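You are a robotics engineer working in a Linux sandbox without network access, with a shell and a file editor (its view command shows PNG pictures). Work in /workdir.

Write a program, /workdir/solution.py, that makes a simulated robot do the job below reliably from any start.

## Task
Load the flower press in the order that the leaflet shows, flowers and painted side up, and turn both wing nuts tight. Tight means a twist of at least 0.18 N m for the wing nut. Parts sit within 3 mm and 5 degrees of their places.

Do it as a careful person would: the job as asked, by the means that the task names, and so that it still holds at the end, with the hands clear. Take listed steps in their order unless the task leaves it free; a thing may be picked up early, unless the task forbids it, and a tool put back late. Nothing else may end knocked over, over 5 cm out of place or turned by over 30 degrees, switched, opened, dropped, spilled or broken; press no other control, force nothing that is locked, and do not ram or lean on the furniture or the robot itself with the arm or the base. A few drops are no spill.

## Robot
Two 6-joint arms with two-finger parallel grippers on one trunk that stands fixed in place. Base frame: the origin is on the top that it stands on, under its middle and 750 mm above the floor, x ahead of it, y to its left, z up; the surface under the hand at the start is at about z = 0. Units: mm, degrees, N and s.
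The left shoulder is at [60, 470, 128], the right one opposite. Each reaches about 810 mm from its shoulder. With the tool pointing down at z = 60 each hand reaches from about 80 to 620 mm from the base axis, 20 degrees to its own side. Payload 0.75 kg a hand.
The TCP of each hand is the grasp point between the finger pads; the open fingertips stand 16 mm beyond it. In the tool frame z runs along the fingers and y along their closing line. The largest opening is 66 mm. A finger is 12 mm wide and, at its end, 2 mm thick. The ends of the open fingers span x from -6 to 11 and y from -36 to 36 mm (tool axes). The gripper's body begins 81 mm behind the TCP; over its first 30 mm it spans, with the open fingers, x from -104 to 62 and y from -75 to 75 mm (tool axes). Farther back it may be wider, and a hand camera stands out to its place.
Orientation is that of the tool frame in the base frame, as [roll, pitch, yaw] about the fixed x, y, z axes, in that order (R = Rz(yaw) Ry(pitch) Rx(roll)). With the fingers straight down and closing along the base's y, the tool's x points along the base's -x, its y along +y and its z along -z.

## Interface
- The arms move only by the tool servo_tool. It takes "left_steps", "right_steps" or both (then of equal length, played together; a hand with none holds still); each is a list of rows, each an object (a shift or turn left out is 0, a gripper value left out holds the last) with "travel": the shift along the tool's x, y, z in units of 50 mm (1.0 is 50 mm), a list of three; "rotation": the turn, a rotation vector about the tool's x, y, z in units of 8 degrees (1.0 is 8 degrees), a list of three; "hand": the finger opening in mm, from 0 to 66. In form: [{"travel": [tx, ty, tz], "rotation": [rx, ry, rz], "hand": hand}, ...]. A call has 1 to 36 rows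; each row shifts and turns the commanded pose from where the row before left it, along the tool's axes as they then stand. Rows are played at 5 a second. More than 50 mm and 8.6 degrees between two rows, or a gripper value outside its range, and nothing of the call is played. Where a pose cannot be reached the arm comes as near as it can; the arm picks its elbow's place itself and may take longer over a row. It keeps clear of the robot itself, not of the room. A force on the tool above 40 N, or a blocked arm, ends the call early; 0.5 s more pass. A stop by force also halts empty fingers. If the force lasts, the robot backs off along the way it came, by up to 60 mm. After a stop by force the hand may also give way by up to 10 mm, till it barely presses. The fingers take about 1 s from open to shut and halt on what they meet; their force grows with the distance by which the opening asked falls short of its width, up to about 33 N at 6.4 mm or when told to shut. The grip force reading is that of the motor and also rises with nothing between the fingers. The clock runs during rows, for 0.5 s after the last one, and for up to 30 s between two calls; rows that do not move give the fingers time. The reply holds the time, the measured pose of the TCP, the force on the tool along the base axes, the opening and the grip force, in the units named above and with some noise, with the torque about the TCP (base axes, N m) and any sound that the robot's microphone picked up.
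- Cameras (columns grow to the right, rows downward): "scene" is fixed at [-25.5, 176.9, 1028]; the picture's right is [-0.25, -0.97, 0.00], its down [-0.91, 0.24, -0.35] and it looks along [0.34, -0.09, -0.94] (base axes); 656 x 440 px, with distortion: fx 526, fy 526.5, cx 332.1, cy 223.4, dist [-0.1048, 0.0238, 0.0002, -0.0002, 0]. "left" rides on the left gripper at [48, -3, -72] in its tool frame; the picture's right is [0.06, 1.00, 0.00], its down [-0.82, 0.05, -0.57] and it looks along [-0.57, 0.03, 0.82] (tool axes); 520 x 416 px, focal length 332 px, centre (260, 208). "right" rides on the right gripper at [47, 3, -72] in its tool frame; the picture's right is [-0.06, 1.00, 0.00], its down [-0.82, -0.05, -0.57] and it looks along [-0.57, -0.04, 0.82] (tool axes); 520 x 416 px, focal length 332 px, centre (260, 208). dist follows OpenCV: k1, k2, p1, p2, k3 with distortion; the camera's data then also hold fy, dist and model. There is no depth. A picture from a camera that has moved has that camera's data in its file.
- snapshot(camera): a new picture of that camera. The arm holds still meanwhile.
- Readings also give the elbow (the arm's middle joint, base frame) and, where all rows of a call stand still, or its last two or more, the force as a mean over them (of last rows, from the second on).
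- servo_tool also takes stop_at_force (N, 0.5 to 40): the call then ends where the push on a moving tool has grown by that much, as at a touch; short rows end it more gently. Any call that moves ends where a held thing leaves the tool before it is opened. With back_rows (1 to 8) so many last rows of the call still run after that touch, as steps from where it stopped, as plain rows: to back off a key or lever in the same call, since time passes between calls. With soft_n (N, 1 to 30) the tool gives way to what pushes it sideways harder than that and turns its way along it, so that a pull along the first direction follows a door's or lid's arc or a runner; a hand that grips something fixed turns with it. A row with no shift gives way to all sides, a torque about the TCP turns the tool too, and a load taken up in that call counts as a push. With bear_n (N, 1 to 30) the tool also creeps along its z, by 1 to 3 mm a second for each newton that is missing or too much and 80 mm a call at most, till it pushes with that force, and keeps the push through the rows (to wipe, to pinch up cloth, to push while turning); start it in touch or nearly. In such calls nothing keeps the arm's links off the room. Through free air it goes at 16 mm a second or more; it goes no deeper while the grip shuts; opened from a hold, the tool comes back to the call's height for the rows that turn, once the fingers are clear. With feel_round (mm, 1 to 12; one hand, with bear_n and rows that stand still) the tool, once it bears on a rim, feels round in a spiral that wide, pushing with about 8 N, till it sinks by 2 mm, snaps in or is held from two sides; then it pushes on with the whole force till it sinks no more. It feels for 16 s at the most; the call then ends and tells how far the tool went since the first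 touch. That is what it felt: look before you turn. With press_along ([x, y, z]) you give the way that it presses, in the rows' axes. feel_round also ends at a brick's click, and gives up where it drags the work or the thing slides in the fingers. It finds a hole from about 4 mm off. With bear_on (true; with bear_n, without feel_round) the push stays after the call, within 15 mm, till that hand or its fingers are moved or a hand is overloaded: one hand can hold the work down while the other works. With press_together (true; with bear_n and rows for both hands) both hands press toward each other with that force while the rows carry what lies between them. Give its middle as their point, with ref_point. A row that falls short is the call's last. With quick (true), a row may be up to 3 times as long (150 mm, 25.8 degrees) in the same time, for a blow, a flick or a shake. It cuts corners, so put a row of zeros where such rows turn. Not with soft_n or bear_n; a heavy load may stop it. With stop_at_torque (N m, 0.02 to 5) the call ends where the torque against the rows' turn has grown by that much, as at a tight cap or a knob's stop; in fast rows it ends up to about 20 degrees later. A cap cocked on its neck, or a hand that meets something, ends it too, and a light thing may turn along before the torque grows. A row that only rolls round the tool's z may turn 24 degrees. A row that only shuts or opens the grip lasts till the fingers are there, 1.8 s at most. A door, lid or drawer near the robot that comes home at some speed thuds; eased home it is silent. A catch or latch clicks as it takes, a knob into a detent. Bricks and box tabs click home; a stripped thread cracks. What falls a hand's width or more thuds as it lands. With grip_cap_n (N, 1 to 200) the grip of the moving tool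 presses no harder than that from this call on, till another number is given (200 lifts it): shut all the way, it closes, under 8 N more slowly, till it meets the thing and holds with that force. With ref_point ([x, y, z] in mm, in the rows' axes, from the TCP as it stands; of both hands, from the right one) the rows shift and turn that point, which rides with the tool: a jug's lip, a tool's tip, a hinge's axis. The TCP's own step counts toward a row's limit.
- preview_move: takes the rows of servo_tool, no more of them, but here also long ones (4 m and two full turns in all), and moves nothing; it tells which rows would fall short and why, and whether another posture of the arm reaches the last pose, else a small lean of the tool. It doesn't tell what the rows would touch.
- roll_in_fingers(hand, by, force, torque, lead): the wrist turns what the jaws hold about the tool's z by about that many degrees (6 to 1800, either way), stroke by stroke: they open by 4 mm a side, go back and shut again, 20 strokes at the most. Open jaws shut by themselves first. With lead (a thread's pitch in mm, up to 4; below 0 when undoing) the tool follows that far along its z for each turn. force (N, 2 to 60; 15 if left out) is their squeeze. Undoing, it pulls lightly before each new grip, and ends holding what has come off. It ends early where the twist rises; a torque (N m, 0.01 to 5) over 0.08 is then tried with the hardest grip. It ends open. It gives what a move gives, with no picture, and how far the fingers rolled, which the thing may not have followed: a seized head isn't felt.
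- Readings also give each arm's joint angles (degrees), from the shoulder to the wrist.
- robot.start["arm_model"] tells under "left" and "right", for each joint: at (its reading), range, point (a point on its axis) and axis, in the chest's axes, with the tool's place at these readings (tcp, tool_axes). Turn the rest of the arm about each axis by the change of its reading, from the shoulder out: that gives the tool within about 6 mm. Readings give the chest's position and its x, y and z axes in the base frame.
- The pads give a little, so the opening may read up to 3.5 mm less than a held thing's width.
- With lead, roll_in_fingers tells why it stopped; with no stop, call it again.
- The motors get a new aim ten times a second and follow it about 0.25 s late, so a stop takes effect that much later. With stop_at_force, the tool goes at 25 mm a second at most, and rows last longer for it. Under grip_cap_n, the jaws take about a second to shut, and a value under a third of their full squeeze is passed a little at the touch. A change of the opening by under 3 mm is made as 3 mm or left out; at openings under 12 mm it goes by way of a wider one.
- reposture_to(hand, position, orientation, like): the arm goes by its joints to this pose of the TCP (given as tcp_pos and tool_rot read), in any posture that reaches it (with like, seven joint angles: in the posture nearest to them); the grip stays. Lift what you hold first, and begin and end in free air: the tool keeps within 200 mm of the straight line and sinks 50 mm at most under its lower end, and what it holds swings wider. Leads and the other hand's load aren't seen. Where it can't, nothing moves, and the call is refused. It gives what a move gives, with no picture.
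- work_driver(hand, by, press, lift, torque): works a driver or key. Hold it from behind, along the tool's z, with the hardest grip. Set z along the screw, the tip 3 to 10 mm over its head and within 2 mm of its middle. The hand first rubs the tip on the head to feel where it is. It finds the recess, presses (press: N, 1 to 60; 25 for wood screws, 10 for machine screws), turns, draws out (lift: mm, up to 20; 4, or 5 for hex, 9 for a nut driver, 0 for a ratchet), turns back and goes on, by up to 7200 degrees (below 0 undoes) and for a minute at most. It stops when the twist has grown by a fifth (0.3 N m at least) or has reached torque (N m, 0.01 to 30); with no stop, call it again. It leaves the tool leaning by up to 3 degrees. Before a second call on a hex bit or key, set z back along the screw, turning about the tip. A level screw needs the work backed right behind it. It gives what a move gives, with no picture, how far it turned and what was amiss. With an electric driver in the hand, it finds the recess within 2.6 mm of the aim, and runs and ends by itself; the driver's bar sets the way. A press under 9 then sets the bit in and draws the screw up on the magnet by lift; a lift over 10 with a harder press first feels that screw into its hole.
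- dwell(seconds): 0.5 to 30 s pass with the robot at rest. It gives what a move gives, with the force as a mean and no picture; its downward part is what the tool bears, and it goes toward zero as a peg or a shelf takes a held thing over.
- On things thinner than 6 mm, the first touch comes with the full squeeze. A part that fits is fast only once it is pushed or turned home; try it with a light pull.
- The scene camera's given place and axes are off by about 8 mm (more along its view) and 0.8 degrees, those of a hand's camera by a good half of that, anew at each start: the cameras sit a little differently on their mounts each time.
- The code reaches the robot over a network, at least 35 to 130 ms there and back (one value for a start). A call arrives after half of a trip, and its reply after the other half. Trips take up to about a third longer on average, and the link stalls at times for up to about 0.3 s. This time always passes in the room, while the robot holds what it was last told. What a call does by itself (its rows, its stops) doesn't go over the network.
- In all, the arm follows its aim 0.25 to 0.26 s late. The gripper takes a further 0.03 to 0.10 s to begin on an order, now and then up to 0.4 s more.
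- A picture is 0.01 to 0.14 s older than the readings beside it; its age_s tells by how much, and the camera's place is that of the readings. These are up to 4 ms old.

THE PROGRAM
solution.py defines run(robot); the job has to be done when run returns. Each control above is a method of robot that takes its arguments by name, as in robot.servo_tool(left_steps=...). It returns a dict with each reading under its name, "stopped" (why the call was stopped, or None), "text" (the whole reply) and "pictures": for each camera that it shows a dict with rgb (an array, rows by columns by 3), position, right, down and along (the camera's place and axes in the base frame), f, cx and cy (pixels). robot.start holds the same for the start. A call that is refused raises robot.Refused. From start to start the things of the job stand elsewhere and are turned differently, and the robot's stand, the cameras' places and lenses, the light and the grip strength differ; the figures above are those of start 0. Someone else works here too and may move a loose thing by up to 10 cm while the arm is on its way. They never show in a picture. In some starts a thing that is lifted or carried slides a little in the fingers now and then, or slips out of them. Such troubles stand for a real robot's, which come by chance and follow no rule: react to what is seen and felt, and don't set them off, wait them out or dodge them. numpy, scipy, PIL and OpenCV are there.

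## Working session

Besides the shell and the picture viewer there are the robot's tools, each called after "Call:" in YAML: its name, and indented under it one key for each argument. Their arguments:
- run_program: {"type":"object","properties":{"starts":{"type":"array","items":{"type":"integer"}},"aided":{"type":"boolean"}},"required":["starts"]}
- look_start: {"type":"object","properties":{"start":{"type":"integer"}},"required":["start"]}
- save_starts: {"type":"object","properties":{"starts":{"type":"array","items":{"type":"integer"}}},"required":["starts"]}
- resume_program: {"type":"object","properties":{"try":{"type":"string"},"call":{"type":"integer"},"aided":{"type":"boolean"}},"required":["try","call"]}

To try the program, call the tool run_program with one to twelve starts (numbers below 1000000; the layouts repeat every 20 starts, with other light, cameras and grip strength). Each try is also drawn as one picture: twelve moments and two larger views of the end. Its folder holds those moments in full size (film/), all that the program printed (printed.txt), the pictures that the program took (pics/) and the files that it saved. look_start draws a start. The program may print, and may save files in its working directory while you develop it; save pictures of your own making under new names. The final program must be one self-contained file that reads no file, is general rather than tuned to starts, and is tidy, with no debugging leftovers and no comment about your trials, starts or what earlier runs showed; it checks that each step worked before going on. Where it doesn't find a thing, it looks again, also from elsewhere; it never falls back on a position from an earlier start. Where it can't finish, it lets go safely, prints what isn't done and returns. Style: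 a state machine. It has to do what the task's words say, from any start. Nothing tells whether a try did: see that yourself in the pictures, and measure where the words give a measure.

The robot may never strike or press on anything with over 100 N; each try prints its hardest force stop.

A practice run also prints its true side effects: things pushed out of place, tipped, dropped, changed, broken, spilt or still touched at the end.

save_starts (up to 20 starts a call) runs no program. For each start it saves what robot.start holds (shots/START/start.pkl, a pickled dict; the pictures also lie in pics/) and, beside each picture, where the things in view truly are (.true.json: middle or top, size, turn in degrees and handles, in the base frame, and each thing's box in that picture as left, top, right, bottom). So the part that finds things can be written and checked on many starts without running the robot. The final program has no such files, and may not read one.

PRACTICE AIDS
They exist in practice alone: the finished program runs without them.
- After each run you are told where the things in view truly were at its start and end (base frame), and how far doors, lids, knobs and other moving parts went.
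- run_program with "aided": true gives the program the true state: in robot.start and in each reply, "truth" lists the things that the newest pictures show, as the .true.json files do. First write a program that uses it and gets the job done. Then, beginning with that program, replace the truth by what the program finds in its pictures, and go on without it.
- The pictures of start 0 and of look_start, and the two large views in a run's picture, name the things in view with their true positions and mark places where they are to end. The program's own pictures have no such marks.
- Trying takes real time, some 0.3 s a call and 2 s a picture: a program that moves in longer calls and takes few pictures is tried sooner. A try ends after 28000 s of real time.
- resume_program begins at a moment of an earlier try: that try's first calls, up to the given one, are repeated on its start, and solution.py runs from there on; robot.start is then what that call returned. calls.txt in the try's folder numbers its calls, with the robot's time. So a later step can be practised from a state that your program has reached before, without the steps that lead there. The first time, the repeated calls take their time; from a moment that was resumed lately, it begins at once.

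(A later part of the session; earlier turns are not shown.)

```bash
cd /workdir && cat src/b_view.py
```

```text
# ---------------------------------------------------------------- outlines
# An outline is, for an eye given in the thing's frame: edge points, outward normals and tangents.

def join(*outlines):
    return tuple(np.vstack(parts) for parts in zip(*outlines))


def level_edge(points, normals):
    return points, normals, np.cross(Z, normals)


def slab_outline(eye, length, width, height):
    """The silhouette of a slab with round corners whose top is at z = 0."""
    xs, ys = np.linspace(6 - length / 2, length / 2 - 6, 40), np.linspace(6 - width / 2, width / 2 - 6, 16)
    points = np.array([(x, s * width / 2, 0) for s in (1, -1) for x in xs]
                      + [(s * length / 2, y, 0) for s in (1, -1) for y in ys])
    normals = np.array([Y * s for s in (1, -1) for _ in xs] + [X * s for s in (1, -1) for _ in ys])
    points[((eye - points) * normals).sum(1) > 0, 2] = -height
    return level_edge(points, normals)


def circle_outline(centre, radius, count=16, eye=None, side=0):
    """A level circle; with an eye, only its near (side 1) or far (side -1) part."""
    angles = np.arange(count) * 2 * np.pi / count
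    normals = np.c_[np.cos(angles), np.sin(angles), 0 * angles]
    if side:
        normals = normals[side * (normals @ (eye - centre) - radius) > 0]
    return level_edge(centre + radius * normals, normals)


def rod_outline(eye, centre, radius, low, high, count):
    """The two flanks of an upright cylinder."""
    way = eye[:2] - centre[:2]
    middle, half = np.arctan2(way[1], way[0]), np.arccos(min(1.0, radius / (np.linalg.norm(way) + 1e-6)))
    normals = np.repeat([[np.cos(a), np.sin(a), 0] for a in (middle + half, middle - half)], count, 0)
    points = np.r_[centre[:2], 0] + radius * normals + np.outer(np.tile(np.linspace(low, high, count), 2), Z)
    return points, normals, np.tile(Z, (2 * count, 1))


def plate_outline(kind):
    def outline(eye):
        return join(slab_outline(eye, PLATE_LENGTH, PLATE_WIDTH, THICKNESS[kind]),
                    circle_outline(X * HOLE_X, HOLE_R), circle_outline(-X * HOLE_X, HOLE_R))
    return outline


def ring_outline(kind):
    """A spacer or a washer whose top is at z = 0."""
    radius, height, bevel = RING_RADIUS[kind], THICKNESS[kind], RING_BEVEL[kind]

    def outline(eye):
        parts = [circle_outline(-bevel * Z, radius, 56, eye, -1), circle_outline((bevel - height) * Z, radius, 56, eye, 1)]
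        if kind == "spacer":
            return join(*parts, circle_outline(0 * Z, HOLE_R, 20))
        if np.hypot(*eye[:2]) > 0.3 * eye[2] and eye[2] < 120:
            parts.append(circle_outline(0 * Z, radius - bevel, 56, eye, 1))
        return join(*parts, circle_outline(0 * Z, HOLE_R, 28, eye, 1), circle_outline(-height * Z, HOLE_R, 28, eye, -1))
    return outline


def nut_bodies():
    """The corners of the hub and of both wings; the nut stands on z = 0 with its wings along x."""
    rim = circle_outline(0 * Z, HUB_R, 20)[0]
    wing = np.array([(x, y, z) for x, z in WING for y in (WING_HALF, -WING_HALF)])
    return [np.vstack([rim + Z * 0.3, rim + Z * (HUB_TOP - 0.3)]), wing, wing * [-1, 1, 1]]


def nut_outline(eye, bodies=nut_bodies()):
    """The silhouette of a wing nut."""
    ahead = unit(Z * 10 - eye)
    side = unit(np.cross(ahead, X if abs(ahead[0]) < 0.7 else Y))
    axes = np.array([side, np.cross(ahead, side)])

    def seen(points):
        return (points - eye) @ axes.T / ((points - eye) @ ahead)[:, None] * np.linalg.norm(eye)

    hulls = [body[cv2.convexHull(seen(body).astype(np.float32), returnPoints=False).ravel()] for body in bodies]
    parts = []
    for hull in hulls:
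        edges = np.roll(hull, -1, 0) - hull
        ends = np.r_[0, np.cumsum(np.linalg.norm(edges @ axes.T, axis=1))]
        along = np.arange(0.5, ends[-1], 1.3)
        edge = np.searchsorted(ends, along) - 1
        points = hull[edge] + ((along - ends[edge]) / np.diff(ends)[edge])[:, None] * edges[edge]
        normals, outside = unit(np.cross(edges[edge], ahead)), np.ones(len(points), bool)
        for other in hulls:
            if other is not hull:
                corners = seen(other)
                inward = unit(np.roll(corners, -1, 0) - corners)[:, ::-1] * [-1, 1]
                outside &= ((seen(points)[:, None] - corners) * inward).sum(2).min(1) < -0.4
        parts.append((points[outside], normals[outside], unit(edges[edge])[outside]))
    return join(*parts)


def behind_box(eye, points, low, high):
    """Which points a box hides from the eye."""
    ray = points - eye + 1e-9
    a, b = (np.asarray(low) - eye) / ray, (np.asarray(high) - eye) / ray
    enter, leave = np.minimum(a, b).max(1), np.maximum(a, b).min(1)
    return (enter < leave) & (enter < 1) & (leave > 0)


def base_outline(stack, covered=(0.0, 0.0)):
    """The base under plates of this height; covered tells how far other parts reach up each bolt beyond that."""
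    def outline(eye):
        parts, top = [slab_outline(eye, BASE_LENGTH, BASE_WIDTH, BASE_SIDE)], BOLT_TOP - BASE_TOP
        for x, extra in zip((HOLE_X, -HOLE_X), covered):
            low = stack + extra + 4
            if low < top - 3:
                parts.append(rod_outline(eye, X * x, BOLT_R, low, top - 2, max(4, int((top - low) / 3))))
                parts.append(circle_outline(np.array([x, 0, top - 0.4]), BOLT_R - 0.1, 24, eye, -1))
        points, normals, tangents = join(*parts)
        half = np.array([PLATE_LENGTH / 2 + 3, PLATE_WIDTH / 2 + 3, 0])
        keep = ~behind_box(eye, points, -half, half + Z * (stack + 1)) | (stack == 0)
        return points[keep], normals[keep], tangents[keep]
    return outline


def finger_outline(opening):
    def outline(eye):
        parts = []
        for s in (1, -1):
            corners = (FINGER + Y * opening / 2) * [1, s, 1]
            for a, b, count, normal in ((0, 1, 14, X), (2, 3, 10, -Y * s), (3, 4, 16, -Y * s)):
                along = np.linspace(0.1, 0.9, count)[:, None]
                parts.append((corners[a] + along * (corners[b] - corners[a]), np.tile(normal, (count, 1)),
                              np.tile(unit(corners[b] - corners[a]), (count, 1))))
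        return join(*parts)
    return outline


# ---------------------------------------------------------------- pictures

# Colours as log(red / green) and log(blue / green) against the table, with how far they may stray.
COLOURS = {
    "tan": (0.135, -0.23, 0.085, 0.125), "tray": (-0.2, -0.16, 0.11, 0.11), "pink": (0.1, 0.04, 0.06, 0.06),
    "blue": (-0.16, 0.12, 0.1, 0.075), "teal": (-0.75, 0.04, 0.5, 0.13), "purple": (0.14, 0.33, 0.16, 0.22),
    "plain": (0.0, 0.0, 0.055, 0.065), "brass": (0.28, -1.2, 0.3, 0.72), "steel": (0.0, 0.06, 0.08, 0.12),
}


class Fit:
    """An outline laid onto a picture: its pose, how well the edges agree, and how firmly they fix the pose."""

    def __init__(self, pose, share=0.0, count=0, firmness=None):
        self.pose, self.share, self.count, self.firmness = pose, share, count, firmness

    def good(self, share=0.62, count=40):
        return self.share >= share and self.count >= count


def fit_outline(sights, outline, pose, spread, reaches=(6, 4, 3, 2, 2), prior=None):
    """Refines a pose on the edges of one or more views; it stays within about spread of the prior.

    Each sight is a view and the transform that takes the pose into that view's camera frame.
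    """
    prior = pose if prior is None else prior
    x, spread = untwist(inv(prior) @ pose), np.asarray(spread, float)
    for reach in reaches:
        traces, found = [], []
        for view, into in sights:
            points, pixels, across = view.trace(outline, into @ prior @ twist(x))
            if len(points) < 10:
                return Fit(prior)
            offset, strength = view.edges(pixels, across, reach)
            traces.append((view, into @ prior, points, pixels + offset[:, None] * across, across))
            found = np.r_[found, strength > 1.0]

        def misses(x):
            return np.concatenate([((view.project(apply(start @ twist(x), points)) - targets) * across).sum(1)
                                   for view, start, points, targets, across in traces])

        for _ in range(3):
            weight = found / (1 + (misses(x) / (0.3 * reach)) ** 2) / max(0.7, reach / 4)
            x, normal = gauss_newton(lambda x: np.r_[weight * misses(x), x / spread], x, 1)
    agree = found * (np.abs(misses(x)) < 0.45 * max(2, reaches[-1]))
    return Fit(prior @ twist(x), agree.mean(), agree.sum(), normal - np.diag(spread ** -2.0))


def triangulate(views, outline, pose, spread, reaches):
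    """Refines a pose in the base frame on several views at once."""
    return fit_outline([(view, inv(view.camera)) for view in views], outline, pose, spread, reaches)


class View:
    """One picture from a hand's camera, evened out in brightness and colour."""

    def __init__(self, arm, picture, opening):
        self.arm, self.opening = arm, opening
        self.f = picture["f"]
        self.centre = np.array([picture["cx"], picture["cy"]]) - 0.5
        self.q = arm.chain.inverse(camera_pose(picture) @ inv(arm.nominal_mount), arm.q)
        self.raw = picture["rgb"]
        self.height, self.width = self.raw.shape[:2]
        self.develop()

    def develop(self):
        self.free = self.free_of_fingers()
        rgb = self.raw.astype(np.float32) + 1
        clipped = np.clip((rgb.min(2, keepdims=True) - 235) / 20, 0, 1)
        rgb = rgb / (self.arm.white * (1 - clipped) + clipped).astype(np.float32)
        self.rgb = rgb / np.float32(np.percentile(rgb.max(2)[self.free], 80) / 0.82)
        lab = cv2.cvtColor(np.clip(self.rgb / 1.15, 0, 1), cv2.COLOR_RGB2Lab) * np.float32([0.65, 1.1, 1.1])
        self.lab = cv2.GaussianBlur(lab, (0, 0), 0.7)
        smooth = cv2.GaussianBlur(self.rgb, (0, 0), 0.9) + 0.01
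        self.red, self.blue = np.log(smooth[..., 0] / smooth[..., 1]), np.log(smooth[..., 2] / smooth[..., 1])
        self.bright = smooth.max(2)

    @property
    def tool(self):
        return self.arm.true_pose(self.q)

    @property
    def camera(self):
        return self.tool @ self.arm.mount

    def project(self, points):
        """Pixels of points given in the camera's frame."""
        return points[..., :2] / np.maximum(points[..., 2:], 1.0) * self.f + self.centre

    def pixels(self, points):
        """Pixels of points given in the base frame."""
        return self.project(apply(inv(self.camera), points))

    def on_level(self, pixels, z):
        """Where the rays through these pixels meet the height z."""
        camera = self.camera
        offsets = (np.asarray(pixels, float) - self.centre) / self.f
        rays = np.concatenate([offsets, np.ones_like(offsets[..., :1])], -1) @ camera[:3, :3].T
        return camera[:3, 3] + rays * ((z - camera[2, 3]) / np.minimum(rays[..., 2:], -1e-3))

    def free_of_fingers(self):
        mask = np.zeros((self.height, self.width), np.uint8)
        for s in (1, -1):
            root = FINGER[3] + 1.9 * (FINGER[4] - FINGER[3])
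            corners = np.vstack([FINGER[0] + Y * 70, FINGER, root, root + Y * 70]) + Y * self.opening / 2
            pixels = self.project(apply(inv(self.arm.mount), corners * [1, s, 1]))
            cv2.fillPoly(mask, [np.round(pixels).astype(np.int32)], 1)
        return cv2.dilate(mask, np.ones((7, 7), np.uint8)) == 0

    def sees(self, pixels, border=3):
        col, row = np.round(pixels[..., 0]).astype(int), np.round(pixels[..., 1]).astype(int)
        inside = (col >= border) & (col < self.width - border) & (row >= border) & (row < self.height - border)
        return inside & self.free[np.clip(row, 0, self.height - 1), np.clip(col, 0, self.width - 1)]

    def colour(self, name):
        red, blue, red_range, blue_range = COLOURS[name]
        near = ((self.red - red) / red_range) ** 2 + ((self.blue - blue) / blue_range) ** 2 < 1
        return near & (self.bright > (0.15 if name == "brass" else 0.3)) & self.free

    @staticmethod
    def sample(image, pixels):
        pixels = pixels.astype(np.float32)
        return cv2.remap(image, pixels[..., 0], pixels[..., 1], cv2.INTER_LINEAR, borderMode=cv2.BORDER_REPLICATE)

    def trace(self, outline, pose):
        """The visible points of an outline at this pose in the camera's frame, their pixels and their normals."""
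        points, normals, tangents = outline(inv(pose)[:3, 3])
        seen = apply(pose, points)
        pixels = self.project(seen)
        across = unit((self.project(apply(pose, points + 0.1 * tangents)) - pixels)[:, ::-1] * [1, -1])
        across *= np.sign(((self.project(apply(pose, points + 0.1 * normals)) - pixels) * across).sum(1))[:, None]
        keep = self.sees(pixels) & (seen[:, 2] > 20)
        return points[keep], pixels[keep], across[keep]

    def edges(self, pixels, across, reach):
        """How far the likeliest edge lies along each normal, and its strength."""
        steps = np.arange(-reach - 1, reach + 1.01, 0.5)
        along = across[:, ::-1] * [1, -1]
        line = pixels[:, None] + steps[:, None] * across[:, None]
        profile = sum(self.sample(self.lab, line + k * along[:, None]) for k in (-1, 0, 1)) / 3
        slope = np.linalg.norm(profile[:, 2:] - profile[:, :-2], axis=2)
        steps, inner = steps[2:-2], slope[:, 1:-1]
        peaks = (inner >= slope[:, 2:]) & (inner >= slope[:, :-2]) & self.sees(line[:, 2:-2], 1)
        score = peaks * inner * np.exp(-0.5 * (steps / reach) ** 2)
        rows, best = np.arange(len(pixels)), score.argmax(1)
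        a, b, c = slope[rows, best], slope[rows, best + 1], slope[rows, best + 2]
        return steps[best] + np.clip(0.25 * (a - c) / np.minimum(a - 2 * b + c, -1e-6), -0.5, 0.5), score.max(1)

    def slide(self, outline, pose, reach, swing, step=2.0):
        """Tries shifts and turns of a pose (camera frame) within its own plane for the best-matching edges."""
        points, pixels, across = self.trace(outline, pose)
        if len(points) < 10:
            return pose
        grid = np.arange(-reach, reach + 0.01, step)
        offsets = np.array([(x, y, 0) for x in grid for y in grid])
        best = (-1, pose)
        for angle in np.arange(-swing, swing + 0.01, step):
            tried = self.project(apply(pose, apply(turn(Z, angle), points) + offsets[:, None]))
            span = across * max(1.5, 0.6 * step * self.f / pose[2, 3])
            jump = np.linalg.norm(self.sample(self.lab, tried + span) - self.sample(self.lab, tried - span), axis=2)
            score = (np.minimum(jump, 14) * self.sees(tried)).sum(1)
            if score.max() > best[0]:
                best = (score.max(), pose @ shift(*offsets[score.argmax()]) @ turn(Z, angle))
        return best[1]

    def fit(self, outline, pose, spread, reaches=(6, 4, 3, 2, 2), prior=None):
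        """Refines a pose given in the camera's frame."""
        return fit_outline([(self, np.eye(4))], outline, pose, spread, reaches, prior)

    def locate(self, outline, pose, reach=0, swing=0):
        """Finds a thing that lies level near this pose (base frame)."""
        camera = self.camera
        seen = inv(camera) @ pose
        if reach:
            seen = self.slide(outline, seen, reach, swing)
        doubt = self.arm.doubt
        fit = self.fit(outline, seen, [8, 8, 0.6 * doubt, 0.2 * doubt, 0.2 * doubt, 6],
                       (12, 9, 6, 4, 3, 2, 2) if doubt > 2 else (7, 5, 3, 2, 2))
        fit.seen, fit.pose = fit.pose, camera @ fit.pose
        return fit

    def held(self, kind, held, spread):
        """The fit of a part between the fingers, near this pose in the tool's frame."""
        prior = inv(self.arm.mount) @ held
        if kind in RING_RADIUS:
            self.free = np.ones_like(self.free)
            outline, reaches = ring_outline(kind), (3, 2, 2)
        else:
            outline, reaches = plate_outline(kind), (6, 4, 3, 2, 2)
        starts = [shift(x) for x in (0, 1.2, -1.2, 2.5, -2.5, 4, -4)]
        starts += [shift(x) @ turn(Y, s * spread[4]) for x in (0, 2, -2) for s in (1, -1)]
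        fit = max((self.fit(outline, prior @ start, spread, reaches, prior) for start in starts), key=lambda fit: fit.count)
        fit.pose = self.arm.mount @ fit.pose
        return fit

    def clutter(self, pose, gap):
        """How much there is to see where two fingers would come down beside a part, along the y axis of its pose."""
        xs, ys = np.meshgrid(np.arange(-8, 8.1), np.arange(gap, gap + 9.1))
        sides = [self.sample(self.lab, self.pixels(apply(pose, np.dstack([xs, s * ys, 0 * xs])))) for s in (1, -1)]
        return sum(np.abs(np.gradient(side, axis=(0, 1))).mean() for side in sides)

    def from_above(self, z, scale=2.5, reach=330.0):
        """A grid of points on the level z round the spot looked at, their pixels and which are visible."""
        middle = self.on_level(self.centre - [0, 60], z)
        steps = np.arange(-reach, reach, scale)
        grid = np.dstack([*np.meshgrid(middle[0] + steps, middle[1] + steps), np.full((len(steps),) * 2, z)])
        pixels = self.pixels(grid)
        steep = np.linalg.norm(grid[..., :2] - self.camera[:2, 3], axis=2) < 1.8 * (self.camera[2, 3] - z)
        return grid, pixels, self.sees(pixels) & steep

    def stencil(self, z, layers, period=180, most=4, scale=2.5):
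        """Level poses at which coloured boxes match best.

        Each layer is (colour mask, weight, box, box cut out of it), a box being (middle x, length, width).
        """
        grid, pixels, visible = self.from_above(z, scale)
        steps = np.arange(-125, 125.1, scale)
        xs, ys = np.meshgrid(steps, steps)
        maps = [self.sample(layer[0].astype(np.float32), pixels) * visible for layer in layers]
        visible = visible.astype(np.float32)
        best, best_yaw = np.full(visible.shape, -9.0), np.zeros(visible.shape)
        for yaw in range(0, period, 6):
            c, s = np.cos(np.radians(yaw)), np.sin(np.radians(yaw))
            u, v, score = c * xs + s * ys, c * ys - s * xs, 0
            for image, (_, weight, *boxes) in zip(maps, layers):
                inside = [(abs(u - x) <= length / 2) & (abs(v) <= width / 2) for x, length, width in boxes]
                kernel = (inside[0] & ~inside[1] if len(boxes) > 1 else inside[0]).astype(np.float32)
                kernel /= kernel.sum()
                cover = cv2.filter2D(visible, -1, kernel, borderType=cv2.BORDER_CONSTANT)
                share = cv2.filter2D(image, -1, kernel, borderType=cv2.BORDER_CONSTANT)
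                score = score + weight * share / (0.3 + 0.7 * cover)
            best_yaw[score > best] = yaw
            best = np.maximum(best, score)
        found = []
        for _ in range(most):
            at = np.unravel_index(best.argmax(), best.shape)
            found.append((best[at], flat(*grid[at], best_yaw[at])))
            local = apply(inv(found[-1][1]), grid)
            best[(abs(local[..., 0]) < 100) & (abs(local[..., 1]) < 45)] = -9
        return found

    def share(self, mask, pose, length, width):
        """The part of a level box's visible area that the mask covers, and the part that is visible."""
        xs, ys = np.meshgrid(np.linspace(-length / 2, length / 2, 41), np.linspace(-width / 2, width / 2, 15))
        pixels = self.pixels(apply(pose, np.dstack([xs, ys, 0 * xs])))
        visible = self.sees(pixels)
        return (self.sample(mask.astype(np.float32), pixels) * visible).sum() / max(1, visible.sum()), visible.mean()

    def plate_kind(self, pose):
        """Which plate lies at this pose, by its colours; None if none."""
        shares = {name: self.share(self.colour(name), pose, PLATE_LENGTH - 10, PLATE_WIDTH - 8)[0]
                  for name in ("tan", "pink", "blue", "teal", "purple", "plain")}
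        if shares["purple"] > 0.03 and shares["plain"] > 0.35:
            return "lavender"
        for name, kind, least in (("tan", "card", 0.7), ("teal", "board", 0.4), ("blue", "daisy", 0.3),
                                  ("pink", "fern", 0.3)):
            if shares[name] > least:
                return kind
        return None

    def plates(self, kind):
        """Fits of all plates of this kind in view, whether on the tray's rails or lower down."""
        whole, around = (0, PLATE_LENGTH, PLATE_WIDTH), (0, PLATE_LENGTH + 24, PLATE_WIDTH + 24)
        if kind == "lavender":
            mask = self.colour("purple")
            body = mask | self.colour("plain")
            layers = [(mask, 1.2, (31, 50, 28)), (body, 0.4, whole), (body, -0.3, around, whole)]
        else:
            mask = self.colour({"card": "tan", "fern": "pink", "daisy": "blue", "board": "teal"}[kind])
            layers = [(mask, 1, (0, PLATE_LENGTH, PLATE_WIDTH), (0, 110, 30)), (mask, -1, around, whole)]
        if mask.sum() < 100:
            return []
        fits = []
        for level in (RAIL_TOP, 0.0):
            z = level + THICKNESS[kind]
            for score, pose in self.stencil(z, layers, 360 if kind == "lavender" else 180, 4 if kind == "card" else 1):
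                if score > 0.4 and all(apart(pose, other.pose) > 35 for other in fits):
                    fit = self.locate(plate_outline(kind), pose, 8, 6)
                    if fit.good(count=50) and self.plate_kind(fit.pose) == kind:
                        fits.append(fit)
            if fits and kind != "card":
                break
        return fits

    def base(self, stack, covered):
        """The fit of the press's base, if it is in view."""
        mask, whole = self.colour("tan"), (0, BASE_LENGTH + 4, BASE_WIDTH + 4)
        around = (0, BASE_LENGTH + 34, BASE_WIDTH + 34)
        layers = [(mask, 1, whole, (0, PLATE_LENGTH, PLATE_WIDTH)), (mask | self.colour("tray"), -1, around, whole)]
        for score, pose in self.stencil(BASE_TOP - 3, layers, most=2):
            if score > 0.35:
                fit = self.locate(base_outline(stack, covered), shift(z=3) @ pose, 10, 6)
                if fit.good():
                    return fit
        return None


    def rings(self, kind, z):
        """Fits of the spacers or washers in view whose tops lie at about this height."""
        grid, pixels, visible = self.from_above(z, 1.0, 230.0)
        lab, radius = self.sample(self.lab, pixels), RING_RADIUS[kind]
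        tint = self.sample(self.colour("tan" if kind == "spacer" else "steel").astype(np.float32), pixels) * visible
        face, rim, bore = np.zeros((3, *visible.shape), np.float32)
        for angle in np.arange(12) * np.pi / 6:
            def at(image, distance):
                return np.roll(image, np.round(distance * np.array([np.sin(angle), np.cos(angle)])).astype(int), (0, 1))
            face += at(tint, 7) / 12
            rim += np.minimum(np.linalg.norm(at(lab, radius + 2.5) - at(lab, radius - 2.5), axis=2) / 9, 1) / 12
            bore += np.minimum(np.linalg.norm(at(lab, 6) - at(lab, 2), axis=2) / 12, 1) / 12
        score, fits = face * rim * bore, []
        while score.max() > 0.3 and len(fits) < 6:
            spot = grid[np.unravel_index(score.argmax(), score.shape)]
            score[np.linalg.norm(grid - spot, axis=2) < 16] = 0
            fit = self.fit(ring_outline(kind), inv(self.camera) @ shift(*spot), (3, 3, 3, 1, 1, 1), (4, 3, 2, 2))
            fit.pose = self.camera @ fit.pose
            fits.append(fit)
        return fits

    def brassiness(self):
        """From 0 to 1, how much each pixel looks like brass; a glaring highlight may be."""
        yellow = np.clip((-self.blue - 0.3) / 0.3, 0, 1) * (self.red > -0.08) * (self.bright > 0.12)
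        return np.maximum(yellow, 0.6 * np.clip((self.bright - 1.0) / 0.1, 0, 1)).astype(np.float32)

    def brass_spots(self):
        """Places on the table where there is about a nut's worth of brass."""
        grid, pixels, visible = self.from_above(8.0, 2.0, 260.0)
        brass = self.sample(self.colour("brass").astype(np.float32), pixels) * visible
        amount = 4 * cv2.filter2D(brass, -1, cv2.getStructuringElement(cv2.MORPH_ELLIPSE, (25, 25)).astype(np.float32))
        spots = []
        while amount.max() > 45 and len(spots) < 5:
            near = np.linalg.norm(grid - grid[np.unravel_index(amount.argmax(), amount.shape)], axis=2) < 25
            spots.append(np.average(grid[near], 0, brass[near] + 1e-6))
            amount[np.linalg.norm(grid - spots[-1], axis=2) < 42] = 0
        return spots

    def nut_guesses(self, spot, most=8):
        """Poses of a nut near a spot whose silhouettes best match the brass in the picture."""
        image, into, guesses = cv2.GaussianBlur(self.brassiness(), (0, 0), 1.0), inv(self.camera), []
        grid = np.arange(-12, 12.1, 1.5)
        offsets = np.array([(x, y, 0) for x in grid for y in grid])
        moved = self.pixels(spot + offsets) - self.pixels(spot)
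        for lean, period in ((0, 180), (25, 360), (75, 360), (95, 360), (114, 360)):
            for yaw in range(0, period, 10):
                pose = flat(*spot, yaw) @ turn(X, lean) @ shift(z=-10)
                _, pixels, across = self.trace(nut_outline, into @ pose)
                tried = pixels + moved[:, None]
                if len(pixels) > 40:
                    score = (self.sample(image, tried - 2.5 * across) - self.sample(image, tried + 2.5 * across)).sum(1)
                    guesses.append((score.max() / (len(pixels) + 30), shift(*offsets[score.argmax()]) @ pose))
        return [pose for _, pose in sorted(guesses, key=lambda guess: -guess[0])[:most]]


def locate_nut(views, spot):
    """The fit of a nut that lies near a spot; the first view is the one from above."""
    fits = [triangulate(views, lambda eye: shifted(nut_outline, eye), pose @ shift(z=10), (6, 6, 6, 15, 10, 10), (9, 6, 4, 3, 3, 2))
            for pose in views[0].nut_guesses(spot)]
    fit = max(fits, key=lambda fit: fit.share)
    fit.pose = fit.pose @ shift(z=-10)
    return fit


def shifted(outline, eye):
    points, normals, tangents = outline(eye + Z * 10)
    return points - Z * 10, normals, tangents
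```

```bash
cd /workdir && cat src/d_hand.py src/e_job.py src/f_plates.py; cat dev.py hk.py off.py; cat solution.py
```

```text
# ---------------------------------------------------------------- what a hand knows

class Hand(Arm):
    """An arm and the poses of the plates as its own camera has found them."""

    def __init__(self, link, side, kinds):
        super().__init__(link, side)
        self.kinds, self.things = kinds, {}
        self.other, self.hearsay = None, np.eye(4)

    def stand_by(self):
        """Goes to the pose beside the work place from which this hand watches while the other one works."""
        pose = pointing_down((WORK_X, self.sign * 205, 200), -self.sign * 90)
        if np.abs(untwist(inv(pose) @ self.pose)).max() > 15:
            self.travel(pose, hand=OPEN, rest=2)

    def find_fingers(self):
        for x, y in ((150, 170), (110, 200), (130, 140), (180, 120)):
            self.travel(pointing_down((x, self.sign * y, 130), 0, 20), hand=OPEN, rest=2)
            if self.measure_fingers(self.look()):
                return
        raise Trouble(f"the {self.side} camera does not see its fingers")

    def view_from(self, spot, yaw, distance, pitch=20.0, lean=0.0):
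        """Looks at a spot, more aslant than asked if the reach requires it; None if even that fails."""
        spot = np.asarray(spot, float)
        for less in range(0, 41, 5):
            pose = self.gaze(spot, yaw, distance, pitch - less)
            pose = shift(*spot) @ turn(rot(Z * yaw) @ X, lean) @ shift(*-spot) @ pose
            if self.reaches(pose, 8):
                self.travel(pose, rest=2)
                return self.look()
        return None

    def take_stock(self, view, search):
        """Notes the plates on the tray in a view, and calibrates the arm on them."""
        if search:
            found = [(kind, fit) for kind in self.kinds for fit in view.plates(kind) if fit.pose[0, 3] < 520]
        else:
            found = [(kind, view.locate(plate_outline(kind), pose, 8, 4)) for (kind, _), pose in self.things.items()
                     if view.share(view.free, pose, PLATE_LENGTH, PLATE_WIDTH)[1] > 0.6]
        for kind, fit in found:
            if fit.good(0.7, 50):
                name = next((name for name, pose in self.things.items() if name[0] == kind
                             and apart(pose, fit.pose) < 35), (kind, len(self.sightings)))
                self.note(view, name, RAIL_TOP + THICKNESS[kind], fit)
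        if self.sightings:
            self.things = self.calibrate()[0]
            self.doubt = max(1.0, 15 / len({id(sighting[0]) for sighting in self.sightings}) ** 1.5)

    def survey(self):
        self.find_fingers()
        tray = np.array([340.0, self.sign * 275, 15])
        views = [(0, 340, 25, 0), (-60, 290, 20, 8), (60, 290, 20, -8), (120, 250, 5, 8), (0, 250, 0, 0), (-120, 250, 5, -8)]
        for count, (swing, distance, pitch, lean) in enumerate(views):
            view = self.view_from(tray, self.outward(tray) + swing, distance, pitch, lean)
            if view:
                self.take_stock(view, search=count < 3)

    def swivelled(self, angle):
        """The move that a turn of the whole arm about its first joint gives to all it has seen."""
        foot = self.chain.points[0]
        return shift(*foot) @ turn(self.chain.axes[0], angle) @ shift(*-foot)

# ---------------------------------------------------------------- the job

def trailing(base, end, targets, steps=12):
    """The ways (x, y, heading) that the base takes when one bolt is dragged straight to each of the targets."""
    lever = end * HOLE_X
    bolt = apply(base, X * lever)[:2]
    step, yaw, path = (targets - bolt) / steps, np.full(len(targets), np.radians(heading(base))), []
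    for count in range(1, steps + 1):
        yaw = yaw + (np.cos(yaw) * step[:, 1] - np.sin(yaw) * step[:, 0]) * lever / (BASE_GYRATION ** 2 + lever ** 2)
        path.append(np.c_[bolt + count * step - lever * np.c_[np.cos(yaw), np.sin(yaw)], np.degrees(yaw)])


class Job:
    def __init__(self, robot):
        self.link = Link(robot)
        self.left = Hand(self.link, "left", ["card"])
        self.right = Hand(self.link, "right", ["lavender", "fern", "daisy", "board"])
        self.hands = [self.left, self.right]
        self.left.other, self.right.other = self.right, self.left
        self.base = self.home = None
        self.stack, self.covered = 0.0, [0.0, 0.0]

    def use(self, hand):
        """Clears the middle of the table for this hand."""
        hand.other.stand_by()
        return hand

    # The base

    def base_in(self, view, search=True):
        """Finds the base in a view and keeps its pose; returns the fit, or None."""
        outline, fit = base_outline(self.stack, self.covered), None
        if view and self.base is not None:
            fit = view.locate(outline, self.base, 10, 6)
        if view and not (fit and fit.good(0.66)):
            fit = view.base(self.stack, self.covered) if search else None
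        if fit:
            self.base = levelled(fit.pose, BASE_TOP, 0.0 if self.base is None else heading(self.base))
        return fit

    def find_base(self, hand):
        self.use(hand)
        spots = [(315, 0, 0), (315, -70, 30), (315, 70, -30), (230, 0, -50), (400, 0, 0)]
        for x, y, swing in ([] if self.base is None else [(*self.base[:2, 3], 0)]) + spots:
            if self.base_in(hand.view_from((x, y, 15), hand.outward((x, y)) + swing, 310)):
                return self.base
        raise Trouble("the base is not to be seen")

    def align_arms(self, seen):
        """Turns each arm's picture of the table about its first joint till both agree on the base."""
        def residuals(angles):
            a, b = (hand.swivelled(angle) @ pose for hand, angle, pose in zip(self.hands, angles, seen))
            return np.r_[(a - b)[:2, 3], wrap(heading(a) - heading(b), 180) / 0.3, angles / 2]

        for hand, angle, pose in zip(self.hands, gauss_newton(residuals, np.zeros(2), 2)[0], seen):
            hand.errors[0] += angle
            hand.things = {name: hand.swivelled(angle) @ place for name, place in hand.things.items()}
            self.base = levelled(hand.swivelled(angle) @ pose, BASE_TOP, heading(self.base))

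    def survey(self):
        seen = []
        for hand in self.hands:
            self.use(hand).survey()
            seen.append(self.find_base(hand))
        self.align_arms(seen)
        self.lane = [hand.sign * min(hand.sign * pose[1, 3] - 105 for pose in hand.things.values()) for hand in self.hands]

    def plan_drag(self):
        """The hand, the bolt and the base's way that bring it nearest to the work place, clear of the trays."""
        grid, plans = np.arange(-120, 121, 4.0), []
        for hand, end in itertools.product(self.hands, (1, -1)):
            bolt, shoulder = apply(self.base, X * end * HOLE_X)[:2], hand.chain.shoulder[:2]
            if np.linalg.norm(bolt - shoulder) < 565:
                targets = bolt + np.array([(x, y) for x in grid for y in grid])
                path = trailing(self.base, end, targets[np.linalg.norm(targets - shoulder, axis=1) < 560])
                x, y, yaw = path.transpose(2, 0, 1)
                half = BASE_LENGTH / 2 * abs(np.sin(np.radians(yaw))) + BASE_WIDTH / 2 * abs(np.cos(np.radians(yaw)))
                over = np.maximum(y + half - self.lane[0], self.lane[1] - y + half).clip(0) + (WORK_X - 40 - x).clip(0)
                cost = ((x[-1] - WORK_X) ** 2 + y[-1] ** 2 + (1.7 * wrap(yaw[-1], 180)) ** 2
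                        + (20 * (over - over[0].min()).clip(0).max(0)) ** 2 + 0.01 * np.linalg.norm(bolt - shoulder))
                plans.append((cost.min(), hand, end, path[:, cost.argmin()]))
        if not plans:
            raise Trouble("the base is out of reach")
        return min(plans, key=lambda plan: plan[0])[1:]

    def base_at_work(self, slack=1.0):
        return apart(self.base, shift(WORK_X)) < 13 * slack and abs(wrap(heading(self.base), 180)) < 9 * slack

    def drag_base(self):
        hand, end, path = self.plan_drag()
        self.use(hand)
        bolt = apply(self.base, [end * HOLE_X, 0, self.stack + self.covered[end < 0] + TIP_Z + 6])
        grasp = pointing_down(bolt, hand.outward(bolt)) @ shift(-TIP_X)
        hand.travel(grasp, step=25, hand=40.0)
        if hand.grip(0) > 2:
            hand.move(*(flat(x, y, BASE_TOP, yaw) @ inv(self.base) @ grasp for x, y, yaw in path), step=12)
            self.base = flat(*path[-1, :2], BASE_TOP, path[-1, 2])
        hand.grip(40)
        hand.travel(shift(z=TRAVEL_Z - hand.pose[2, 3]) @ hand.pose, hand=OPEN)
        self.find_base(hand)

    def study_base(self):
        """Calibrates both arms on the base, and learns how to turn the watcher's sight of it into the worker's."""
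        near, aside = {}, {}
        for hand in self.hands:
            self.use(hand)
            name, middle, yaw = ("base", len(hand.sightings)), self.base[:3, 3], wrap(heading(self.base), 180)
            views = [hand.view_from(middle, yaw - hand.sign * swing, 240, 15) for swing in (180, 90)]
            for back in (100, 60):
                hand.travel(pointing_down((middle[0] - back, middle[1], TRAVEL_Z), yaw), rest=3)
                views.append(hand.look())
            hand.stand_by()
            views.append(hand.look())
            hand.doubt = 3.0
            fits = [self.base_in(view, search=False) for view in views]
            if not all(fits[2:]):
                raise Trouble("the base is not where it was")
            for view, fit in zip(views, fits):
                if fit:
                    hand.note(view, name, BASE_TOP, fit)
            hand.calibrate()
            hand.doubt = 1.0
            near[hand], aside[hand] = views[2:4], views[4]
        self.align_arms([self.sight(near[hand]) for hand in self.hands])
        for hand in self.hands:
            hand.hearsay = self.sight(near[hand]) @ inv(self.sight([aside[hand.other]]))

    def sight(self, views):
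        """The base's pose as a mean over views that show it."""
        poses = [self.base for view in views if self.base_in(view, search=False)]
        if not poses:
            raise Trouble("the base is not where it was")
        return flat(*np.mean([pose[:3, 3] for pose in poses], 0), heading(poses[0]) + np.mean(
            [wrap(heading(pose) - heading(poses[0])) for pose in poses]))

    def watch(self, hand):
        """The base's pose for a working hand, as the other hand sees it; its x axis points away from the robot."""
        self.watched = hand.other.look()
        return levelled(hand.hearsay @ self.sight([self.watched]), BASE_TOP, 0)

    # Plates

    def find_plate(self, hand, kind):
        """The pose of a loose plate of this kind, measured from close by."""
        name = min((name for name in hand.things if name[0] == kind), key=lambda name: hand.things[name][0, 3])
        pose = hand.things.pop(name)
        pose = levelled(pose, pose[2, 3], -hand.sign * 90)
        view = hand.view_from(pose[:3, 3], heading(pose), 200)
        fit = view.locate(plate_outline(kind), pose, 8, 6)
        if not fit.good(0.7):
            raise Trouble(f"the {kind} is not where it was")
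        return levelled(fit.pose, pose[2, 3], heading(pose))

    def pick_plate(self, hand, kind):
        plate = self.find_plate(hand, kind)
        grasp = pointing_down((*plate[:2, 3], TRAY_FLOOR + TIP_Z), heading(plate)) @ shift(-TIP_X)
        hand.move(shift(z=30) @ grasp, step=25)
        hand.hover(shift(z=1) @ grasp, (3, 2, 2), 1.0, rounds=3)
        held = inv(hand.pose) @ plate
        if abs(hand.grip(0, 20) - PLATE_WIDTH + 1) > 3:
            raise Trouble(f"the {kind} was missed")
        hand.move(shift(z=TRAVEL_Z - grasp[2, 3]) @ grasp)
        return frame(UPSIDE_DOWN, held[:3, 3] * [1, 0, 1])

    def thread(self, hand, kind, held, end=0):
        """Brings a held part down over the bolt at one end (1 or -1), or a plate over both (0)."""
        height = BOLT_TOP + THICKNESS[kind]
        holes = [0 * X] if end else [X * HOLE_X, -X * HOLE_X]
        spread = (0.7, 0.7, 4, 0.7, 3, 0.1) if end else (3, 0.7, 4, 0.5, 3, 0.7)
        hand.travel(levelled(self.base, height + 20, 0) @ shift(end * HOLE_X) @ inv(held), height=110, rest=2)
        for x, y in ((0, 0), (0, 0), (-1.2, 0), (1.2, 0), (0, 1), (0, -1), (-2.2, 0), (2.2, 0)):
            held = hand.look().held(kind, held, spread).pose
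            about = rotvec(frame(UPSIDE_DOWN) @ held)
            level = frame(UPSIDE_DOWN @ rot(about * [0, 0.7 * (abs(about[1]) > 6), 1]), held[:3, 3])
            on_tips = self.watch(hand) @ shift(end * HOLE_X + 0.5 + x, y, height - BASE_TOP) @ inv(level)
            command = hand.hover(shift(z=6) @ on_tips, (1.0, 1.0, 5), 0 if end else 1.2, rounds=6)
            self.hook("hover", hand, on_tips, held)
            command = hand.sink(command, (hand.pose - on_tips)[2, 3] + (7 if kind == "washer" else 11), quiver=1.3)
            spread = (2, 0.7, 4, 0.7, 12, 0.1) if end else spread
            fit = hand.look().held(kind, held, spread)
            sunk = height - apply(hand.pose @ fit.pose, holes)[:, 2]
            self.hook("end", hand, on_tips, sunk, fit)
            if sunk.min() > 3.5:
                return on_tips
            hand.rise(command, 20)
        raise Trouble(f"the {kind} does not go onto the bolts")

    def release(self, hand, on_tips, level, opening):
        """Lowers the fingertips along the bolts to this height, lets go and rises."""
        low = shift(z=level + TIP_Z - on_tips[2, 3]) @ on_tips
        hand.move(low, step=8)
        hand.grip(opening)
        hand.move(shift(z=TRAVEL_Z - low[2, 3]) @ low)

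    def lay_plate(self, kind):
        hand = self.use(self.left if kind == "card" else self.right)
        on_tips = self.thread(hand, kind, self.pick_plate(hand, kind))
        self.release(hand, on_tips, BASE_TOP + self.stack - 1, OPEN)
        self.stack += THICKNESS[kind]
        hand.stand_by()
        view = hand.look()
        self.base_in(view)
        self.hook("laid", hand, view, kind)

    # Spacers and washers

    def find_ring(self, hand, kind):
        """The pose of a loose spacer or washer, measured from two sides, and a view of it from above."""
        for x, y in ((320, 410), (450, 400), (320, 280), (480, 250), (200, 280), (320, 130), (330, 540)):
            spot = np.array([x, hand.sign * y, 15])
            view = hand.view_from(spot, hand.outward(spot), 270)
            for rough in sorted(view.rings(kind, 15) if view else [], key=lambda fit: -fit.share):
                if rough.good(0.55, 25):
                    spot = rough.pose[:3, 3]
                    views = [hand.view_from(spot, hand.outward(spot), 170, pitch) for pitch in (-5, 20)]
                    near = [fit.pose for fit in views[-1].rings(kind, 15) if apart(fit.pose, rough.pose) < 12]
                    if near:
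                        fit = triangulate(views, ring_outline(kind), shift(*near[0][:3, 3]), (5, 5, 5, 1, 1, 0.1), (9, 6, 4, 3, 3))
                        self.hook("ring", hand, fit, views, kind)
                        if fit.good(0.75, 70):
                            return shift(*fit.pose[:3, 3]), views[-1]
        raise Trouble(f"no loose {kind} is to be seen")

    def pick_ring(self, hand, kind):
        ring, view = self.find_ring(hand, kind)
        radius, outward = RING_RADIUS[kind], hand.outward(ring[:3, 3])
        swing = min(range(-90, 91, 15), key=lambda swing: abs(swing) / 600
                    + view.clutter(shift(z=-5) @ ring @ turn(Z, outward + swing), radius + 2))
        floor = max(ring[2, 3] - (13 if kind == "spacer" else 11), -1.0)
        grasp = pointing_down((*ring[:2, 3], floor + TIP_Z), outward + swing) @ shift(-TIP_X)
        hand.travel(shift(z=30) @ grasp, height=70, step=25, hand=2 * radius + 16)
        self.hook("down", hand, hand.touch_down(grasp, 21, (1.5, 2, 5)))
        held = inv(hand.pose) @ ring
        width = hand.grip(0)
        self.hook("gripped", hand, swing, held, width)
        if abs(width - 2 * radius + 1) > 3:
            raise Trouble(f"the {kind} was missed")
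        hand.move(shift(z=25) @ grasp, step=10)
        return frame(UPSIDE_DOWN, held[:3, 3] * [1, 0, 1])

    def lay_ring(self, kind, end):
        hand = self.use(self.left if kind == "spacer" else self.right)
        on_tips = self.thread(hand, kind, self.pick_ring(hand, kind), end)
        self.release(hand, on_tips, BASE_TOP + self.stack + (1 if kind == "spacer" else 5), 36)
        self.covered[end < 0] += THICKNESS[kind]
        self.hook("ringed", hand, kind, end)
"""dev harness: logging, checkpoints, truth"""
import sys, os, pickle, time, copy
sys.path.insert(0,'/workdir')
import numpy as np, cv2
import press as P
from press import *
np.set_printoptions(precision=2,suppress=True,linewidth=170)
OUT=None
def pr(*a):
    global OUT
    if OUT is None: OUT=open('out.txt','w')
    print(*a,file=OUT,flush=True)
REC=None
def strip(r):
    r=dict(r)
    if 'pictures' in r: r['pictures']={c:{a:b for a,b in p.items() if a!='rgb'} for c,p in r['pictures'].items()}
    return r
def rec(x):
    global REC
    if REC is None: REC=open('rec.pkl','wb')
    pickle.dump(x,REC); REC.flush()
class Wrap:
    """counts calls, keeps newest truth"""
    def __init__(s,robot,n=0):
        s._r=robot; s.start=robot.start; s.Refused=robot.Refused; s.n=n; s.truth=robot.start.get('truth'); s.t=0
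        pickle.dump(robot.start,open('start.pkl','wb'))
    def __getattr__(s,name):
        f=getattr(s._r,name)
        def g(**k):
            s.n+=1
            try: r=f(**k)
            except s.Refused as e:
                rec((name,k,'refused '+str(e))); raise
            rec((name,k,strip(r)))
            if r.get('truth'): s.truth=r['truth']
            if 'time_s' in r: s.t=r['time_s']
            return r
        return g
def true(w,word):
    return [(t['centre'],t['yaw'],t['tilt']) for t in (w.truth or []) if word in t['name']]
class Pk(pickle.Pickler):
    def persistent_id(s,o): return 'robot' if isinstance(o,Wrap) else None
def save(w,obj,name):
    with open(f'ck_{name}.pkl','wb') as f:
        p=Pk(f);p.dump((w.n,obj))
    pr('checkpoint',name,'call',w.n,'t',w.t)
def load(w,path):
    class U(pickle.Unpickler):
        def persistent_load(s,i): return w
    n,obj=U(open(path,'rb')).load()
    if w is not None: w.n=n
    return obj
def draw(v,items,scale=1):
    im=np.clip(v.rgb[...,::-1]*255,0,255).astype(np.uint8)
    im=cv2.resize(im,None,fx=scale,fy=scale,interpolation=cv2.INTER_CUBIC)
    for outline,pose in items:
        _,px,_=v.trace(outline,pose)
        for u in (px+.5)*scale-.5: cv2.circle(im,(int(round(u[0])),int(round(u[1]))),0 if scale==1 else 1,(0,0,255),-1)
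    return im
def xyh(p): return np.r_[p[:3,3],heading(p),tilt(p)]
from exp1 import *
import traceback
ORDER=['card','lavender','card','fern','card','daisy','card','board']
def hooks(w,J):
    def hook(what,h,*a):
        if what=='hover':
            on,held=a; pr('  hover',round(w.t),untwist(inv(shift(z=6)@on)@h.pose)[[0,1,2,5]],'held',rd(held))
        elif what=='end':
            on,ends,fit=a; pr('  end',ends,round(fit.share,2),fit.count,rd(fit.pose))
        elif what=='laid':
            v,kind=a
            p=shift(z=J.stack)@J.base
            f=v.locate(plate_outline(kind),p); 
            pr('laid',kind,round(w.t),untwist(inv(p)@f.pose)[:3],round(f.share,2),f.count,v.plate_kind(p),xyh(J.base))
        elif what=='ring':
            f,vs,kind=a; pr('ring',xyh(f.pose),round(f.share,2),f.count,[t[0] for t in true(w,kind)])
        elif what=='gripped':
            pr('gripped',a[0],a[1][:3,3],a[2])
        elif what=='ringed':
            h.look(); pr('ringed',round(w.t),[t for t in true(w,a[0])],true(w,'base'))
        else: pr(what,round(w.t),*a)
    Job.hook=staticmethod(hook)
def guarded(f):
    def run(robot):
        try: f(robot)
        except Exception: pr(traceback.format_exc())
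    return run
"""offline helpers"""
import pickle, time, json, glob, numpy as np, cv2
import press as P
from press import *
from dev import load, draw, xyh
from mont import mont
np.set_printoptions(precision=2,suppress=True,linewidth=170)
class FakeRobot:
    def __init__(s,start): s.start=start
def pic(png):
    d=json.load(open(png[:-4]+'.json')); d['rgb']=cv2.imread(png)[...,::-1].copy(); return d
def lview(h,png,opening=66.1):
    p=pic(png); q=h.chain.inverse(camera_pose(p)@inv(h.nominal_mount))
    if q is not None: h.q=q
    return View(h,p,opening)
def last(): return sorted(glob.glob('/workdir/runs/*'))[-1]

class End(BaseException): pass
def records(d):
    out=[]
    with open(d+'/rec.pkl','rb') as f:
        while True:
            try: out.append(pickle.load(f))
            except EOFError: return out
class Replay:
    """gives back the recorded replies of a run, with its pictures"""
    class Refused(Exception): pass
    def __init__(s,d,n0=0):
        s.start=pickle.load(open(d+'/start.pkl','rb')); s.recs=records(d); s.i=0; s.n=n0; s.truth=s.start.get('truth'); s.t=0
        pngs=[p for p in sorted(glob.glob(d+'/pics/*.png'))]
        ns=sum(r[0]=='snapshot' for r in s.recs); s.pngs=pngs[len(pngs)-ns:]; s.k=0
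    def __getattr__(s,name):
        def g(**k):
            if s.i>=len(s.recs): raise End('recording over')
            n,a,r=s.recs[s.i]; s.i+=1; s.n+=1
            if n!=name: raise End(f'diverged at {s.n}: {name} for {n}')
            if isinstance(r,str): raise s.Refused(r)
            if name=='snapshot':
                s.png=s.pngs[s.k]; s.k+=1
                r['pictures'][a['camera']]['rgb']=cv2.imread(s.png)[...,::-1].copy()
            if r.get('truth'): s.truth=r['truth']
            s.t=r.get('time_s',s.t)
            return r
        return g
import sys; sys.path.insert(0,'/workdir')
from hk import *
@guarded
def run(robot):
    t0=time.time()
    w=Wrap(robot); J=load(w,'/workdir/runs/019_start6/ck_plates.pkl'); hooks(w,J); J.link.reply=robot.start if 'left_tcp_pos' in robot.start else J.link.reply
    for kind in ('spacer','washer'):
        for end in (1,-1): J.lay_ring(kind,end)
    J.left.stand_by(); J.right.stand_by(); J.left.look()
    save(w,J,'rings'); pr('real',time.time()-t0,time.process_time())
```

```bash
cd /workdir && ls runs | tail -12; ls runs/023_start6 | head -30; ls v | head -80; cat exp1.py | head -30; cat shots/6/pics/000_scene.true.json | head -c 3500
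```

```text
019_start6
020_start0
020_start1
020_start10
020_start11
020_start12
020_start15
020_start16
020_start9
021_start6
022_start6
023_start6
calls.txt
ck_rings.pkl
film
film.png
out.txt
pics
printed.txt
rec.pkl
solution.py
start.pkl
a.png
l.png
m.png
sc0.png
sc1.png
sc2.png
sc3.png
sc4.png
from dev import *
def pick(w,J,h,name,force=15,prot=4):
    kind=name[0]; p=h.things[name]; top=p[2,3]
    yaw=-h.sign*90+wrap(heading(p)+h.sign*90,180); p=flat(*p[:3,3],yaw)
    v=h.view_from(p[:3,3],yaw,200,20)
    f=v.locate(plate_outline(kind),p,8,6); pr('plate',xyh(f.pose),f.share,f.count)
    p=levelled(f.pose,top,yaw)
    g=pointing_down(p[:3,3]+Z*(TIP_Z-THICKNESS[kind]-prot),heading(p))@shift(-TIP_X)
    h.move(shift(z=25)@g,step=25)
    t=w.t; ok=h.settle(g,(1,1.2,.6),3); pr('settle',ok,w.t-t,untwist(inv(g)@h.pose))
    rel=inv(h.pose)@p
    pr('grip',h.grip(0,force),J.link.reply[h.side+'_finger_force'],untwist(inv(g)@h.pose))
    h.move(shift(z=TRAVEL_Z-g[2,3])@g,rest=2)
    return rel
def in_hand(h,v,kind,rel,spread=(3,.7,2,.7,2,.7)):
    prior=inv(h.mount)@rel
    f=v.fit(plate_outline(kind),prior,spread,(12,8,5,3,2,2))
    return h.mount@f.pose,f
def rd(rel): return np.r_[rel[:3,3],rotvec(np.diag([-1.,1,-1])@rel[:3,:3])]
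def in_hand2(h,v,kind,rel):
    prior=inv(h.mount)@rel
    f=v.fit(plate_outline(kind),prior,(2,.7,3,.7,2,.7),(5,4,3,2,2))
    return h.mount@f.pose,f
def remeasure(w,J,h,kind,rel,b,verbose=False):
    bs=[]
    for dy in (50,-50):
        above=shift(z=BOLT_TOP-BASE_TOP+THICKNESS[kind]+16)@b
        h.move(above@shift(y=dy)@inv(rel),rest=2)
        v=h.look(); rel,f=in_hand2(h,v,kind,rel)
        pts=v.project(apply(f.pose,[[87,28,0],[-87,28,0],[-87,-28,0],[87,-28,0]]))
{"time_s": 0.0, "things": [{"name": "flower press base", "centre": [274.0, 21.0, 41.0], "size": [210.0, 84.0, 81.0], "yaw": -9.0, "tilt": 0, "foot_top_z": [0.0, 81.0], "box": [355, 192, 412, 301]}, {"name": "corrugated card", "centre": [221.0, 338.0, 16.0], "size": [170.0, 52.0, 4.0], "yaw": -90.0, "tilt": 0, "foot_top_z": [14.0, 18.0], "box": [181, 254, 268, 283]}, {"name": "lavender blotter", "centre": [390.0, -215.0, 16.0], "size": [170.0, 52.0, 4.0], "yaw": -93.0, "tilt": 0, "foot_top_z": [14.0, 18.0], "box": [457, 176, 539, 206]}, {"name": "corrugated card", "centre": [295.0, 335.0, 16.0], "size": [170.0, 52.0, 4.0], "yaw": -91.0, "tilt": 0, "foot_top_z": [14.0, 18.0], "box": [185, 218, 271, 247]}, {"name": "fern blotter", "centre": [241.0, -211.0, 16.0], "size": [170.0, 52.0, 4.0], "yaw": -92.0, "tilt": 0, "foot_top_z": [14.0, 18.0], "box": [458, 248, 544, 277]}, {"name": "corrugated card", "centre": [371.0, 333.0, 16.0], "size": [170.0, 52.0, 4.0], "yaw": -92.0, "tilt": 0, "foot_top_z": [14.0, 18.0], "box": [192, 182, 274, 211]}, {"name": "daisy blotter", "centre": [315.0, -213.0, 16.0], "size": [170.0, 52.0, 4.0], "yaw": -91.0, "tilt": 0, "foot_top_z": [14.0, 18.0], "box": [457, 213, 542, 241]}, {"name": "corrugated card", "centre": [445.0, 331.0, 16.0], "size": [170.0, 52.0, 4.0], "yaw": -93.0,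 "tilt": 0, "foot_top_z": [14.0, 18.0], "box": [194, 148, 233, 173]}, {"name": "painted top board", "centre": [464.0, -217.0, 19.0], "size": [170.0, 52.0, 10.0], "yaw": -92.0, "tilt": 0, "foot_top_z": [14.0, 24.0], "box": [456, 145, 470, 165]}, {"name": "bobbin spacer", "centre": [336.0, 476.0, 12.0], "size": [20.0, 20.0, 13.0], "yaw": 67.0, "tilt": 0, "foot_top_z": [5.0, 18.0], "box": [156, 207, 165, 214]}, {"name": "washer", "centre": [239.0, -341.0, 15.0], "size": [22.0, 22.0, 2.0], "yaw": -92.0, "tilt": 0, "foot_top_z": [14.0, 16.0], "box": [559, 259, 570, 270]}, {"name": "bobbin spacer", "centre": [379.0, 490.0, 12.0], "size": [20.0, 20.0, 13.0], "yaw": 179.0, "tilt": 0, "foot_top_z": [5.0, 18.0], "box": [152, 187, 164, 198]}, {"name": "washer", "centre": [294.0, -342.0, 15.0], "size": [22.0, 22.0, 2.0], "yaw": -92.0, "tilt": 0, "foot_top_z": [14.0, 16.0], "box": [557, 232, 568, 243]}, {"name": "wing nut", "centre": [369.0, -342.0, 15.0], "size": [37.0, 14.0, 20.0], "yaw": -12.0, "tilt": 0, "foot_top_z": [5.0, 26.0], "box": [554, 197, 562, 210]}, {"name": "wing nut", "centre": [556.0, -272.0, 6.0], "size": [37.0, 14.0, 20.0], "yaw": -34.0, "tilt": 114, "foot_top_z": [-5.0, 16.0]}, {"name": "blotter tray", "centre": [352.0, -249.0, 9.0], "size": [270.0, 310.0, 17.0], "yaw": -92.0, "tilt": 0, "foot_top_z": [0.0, 17.0], "box": [448, 142, 584, 289]}]}
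```

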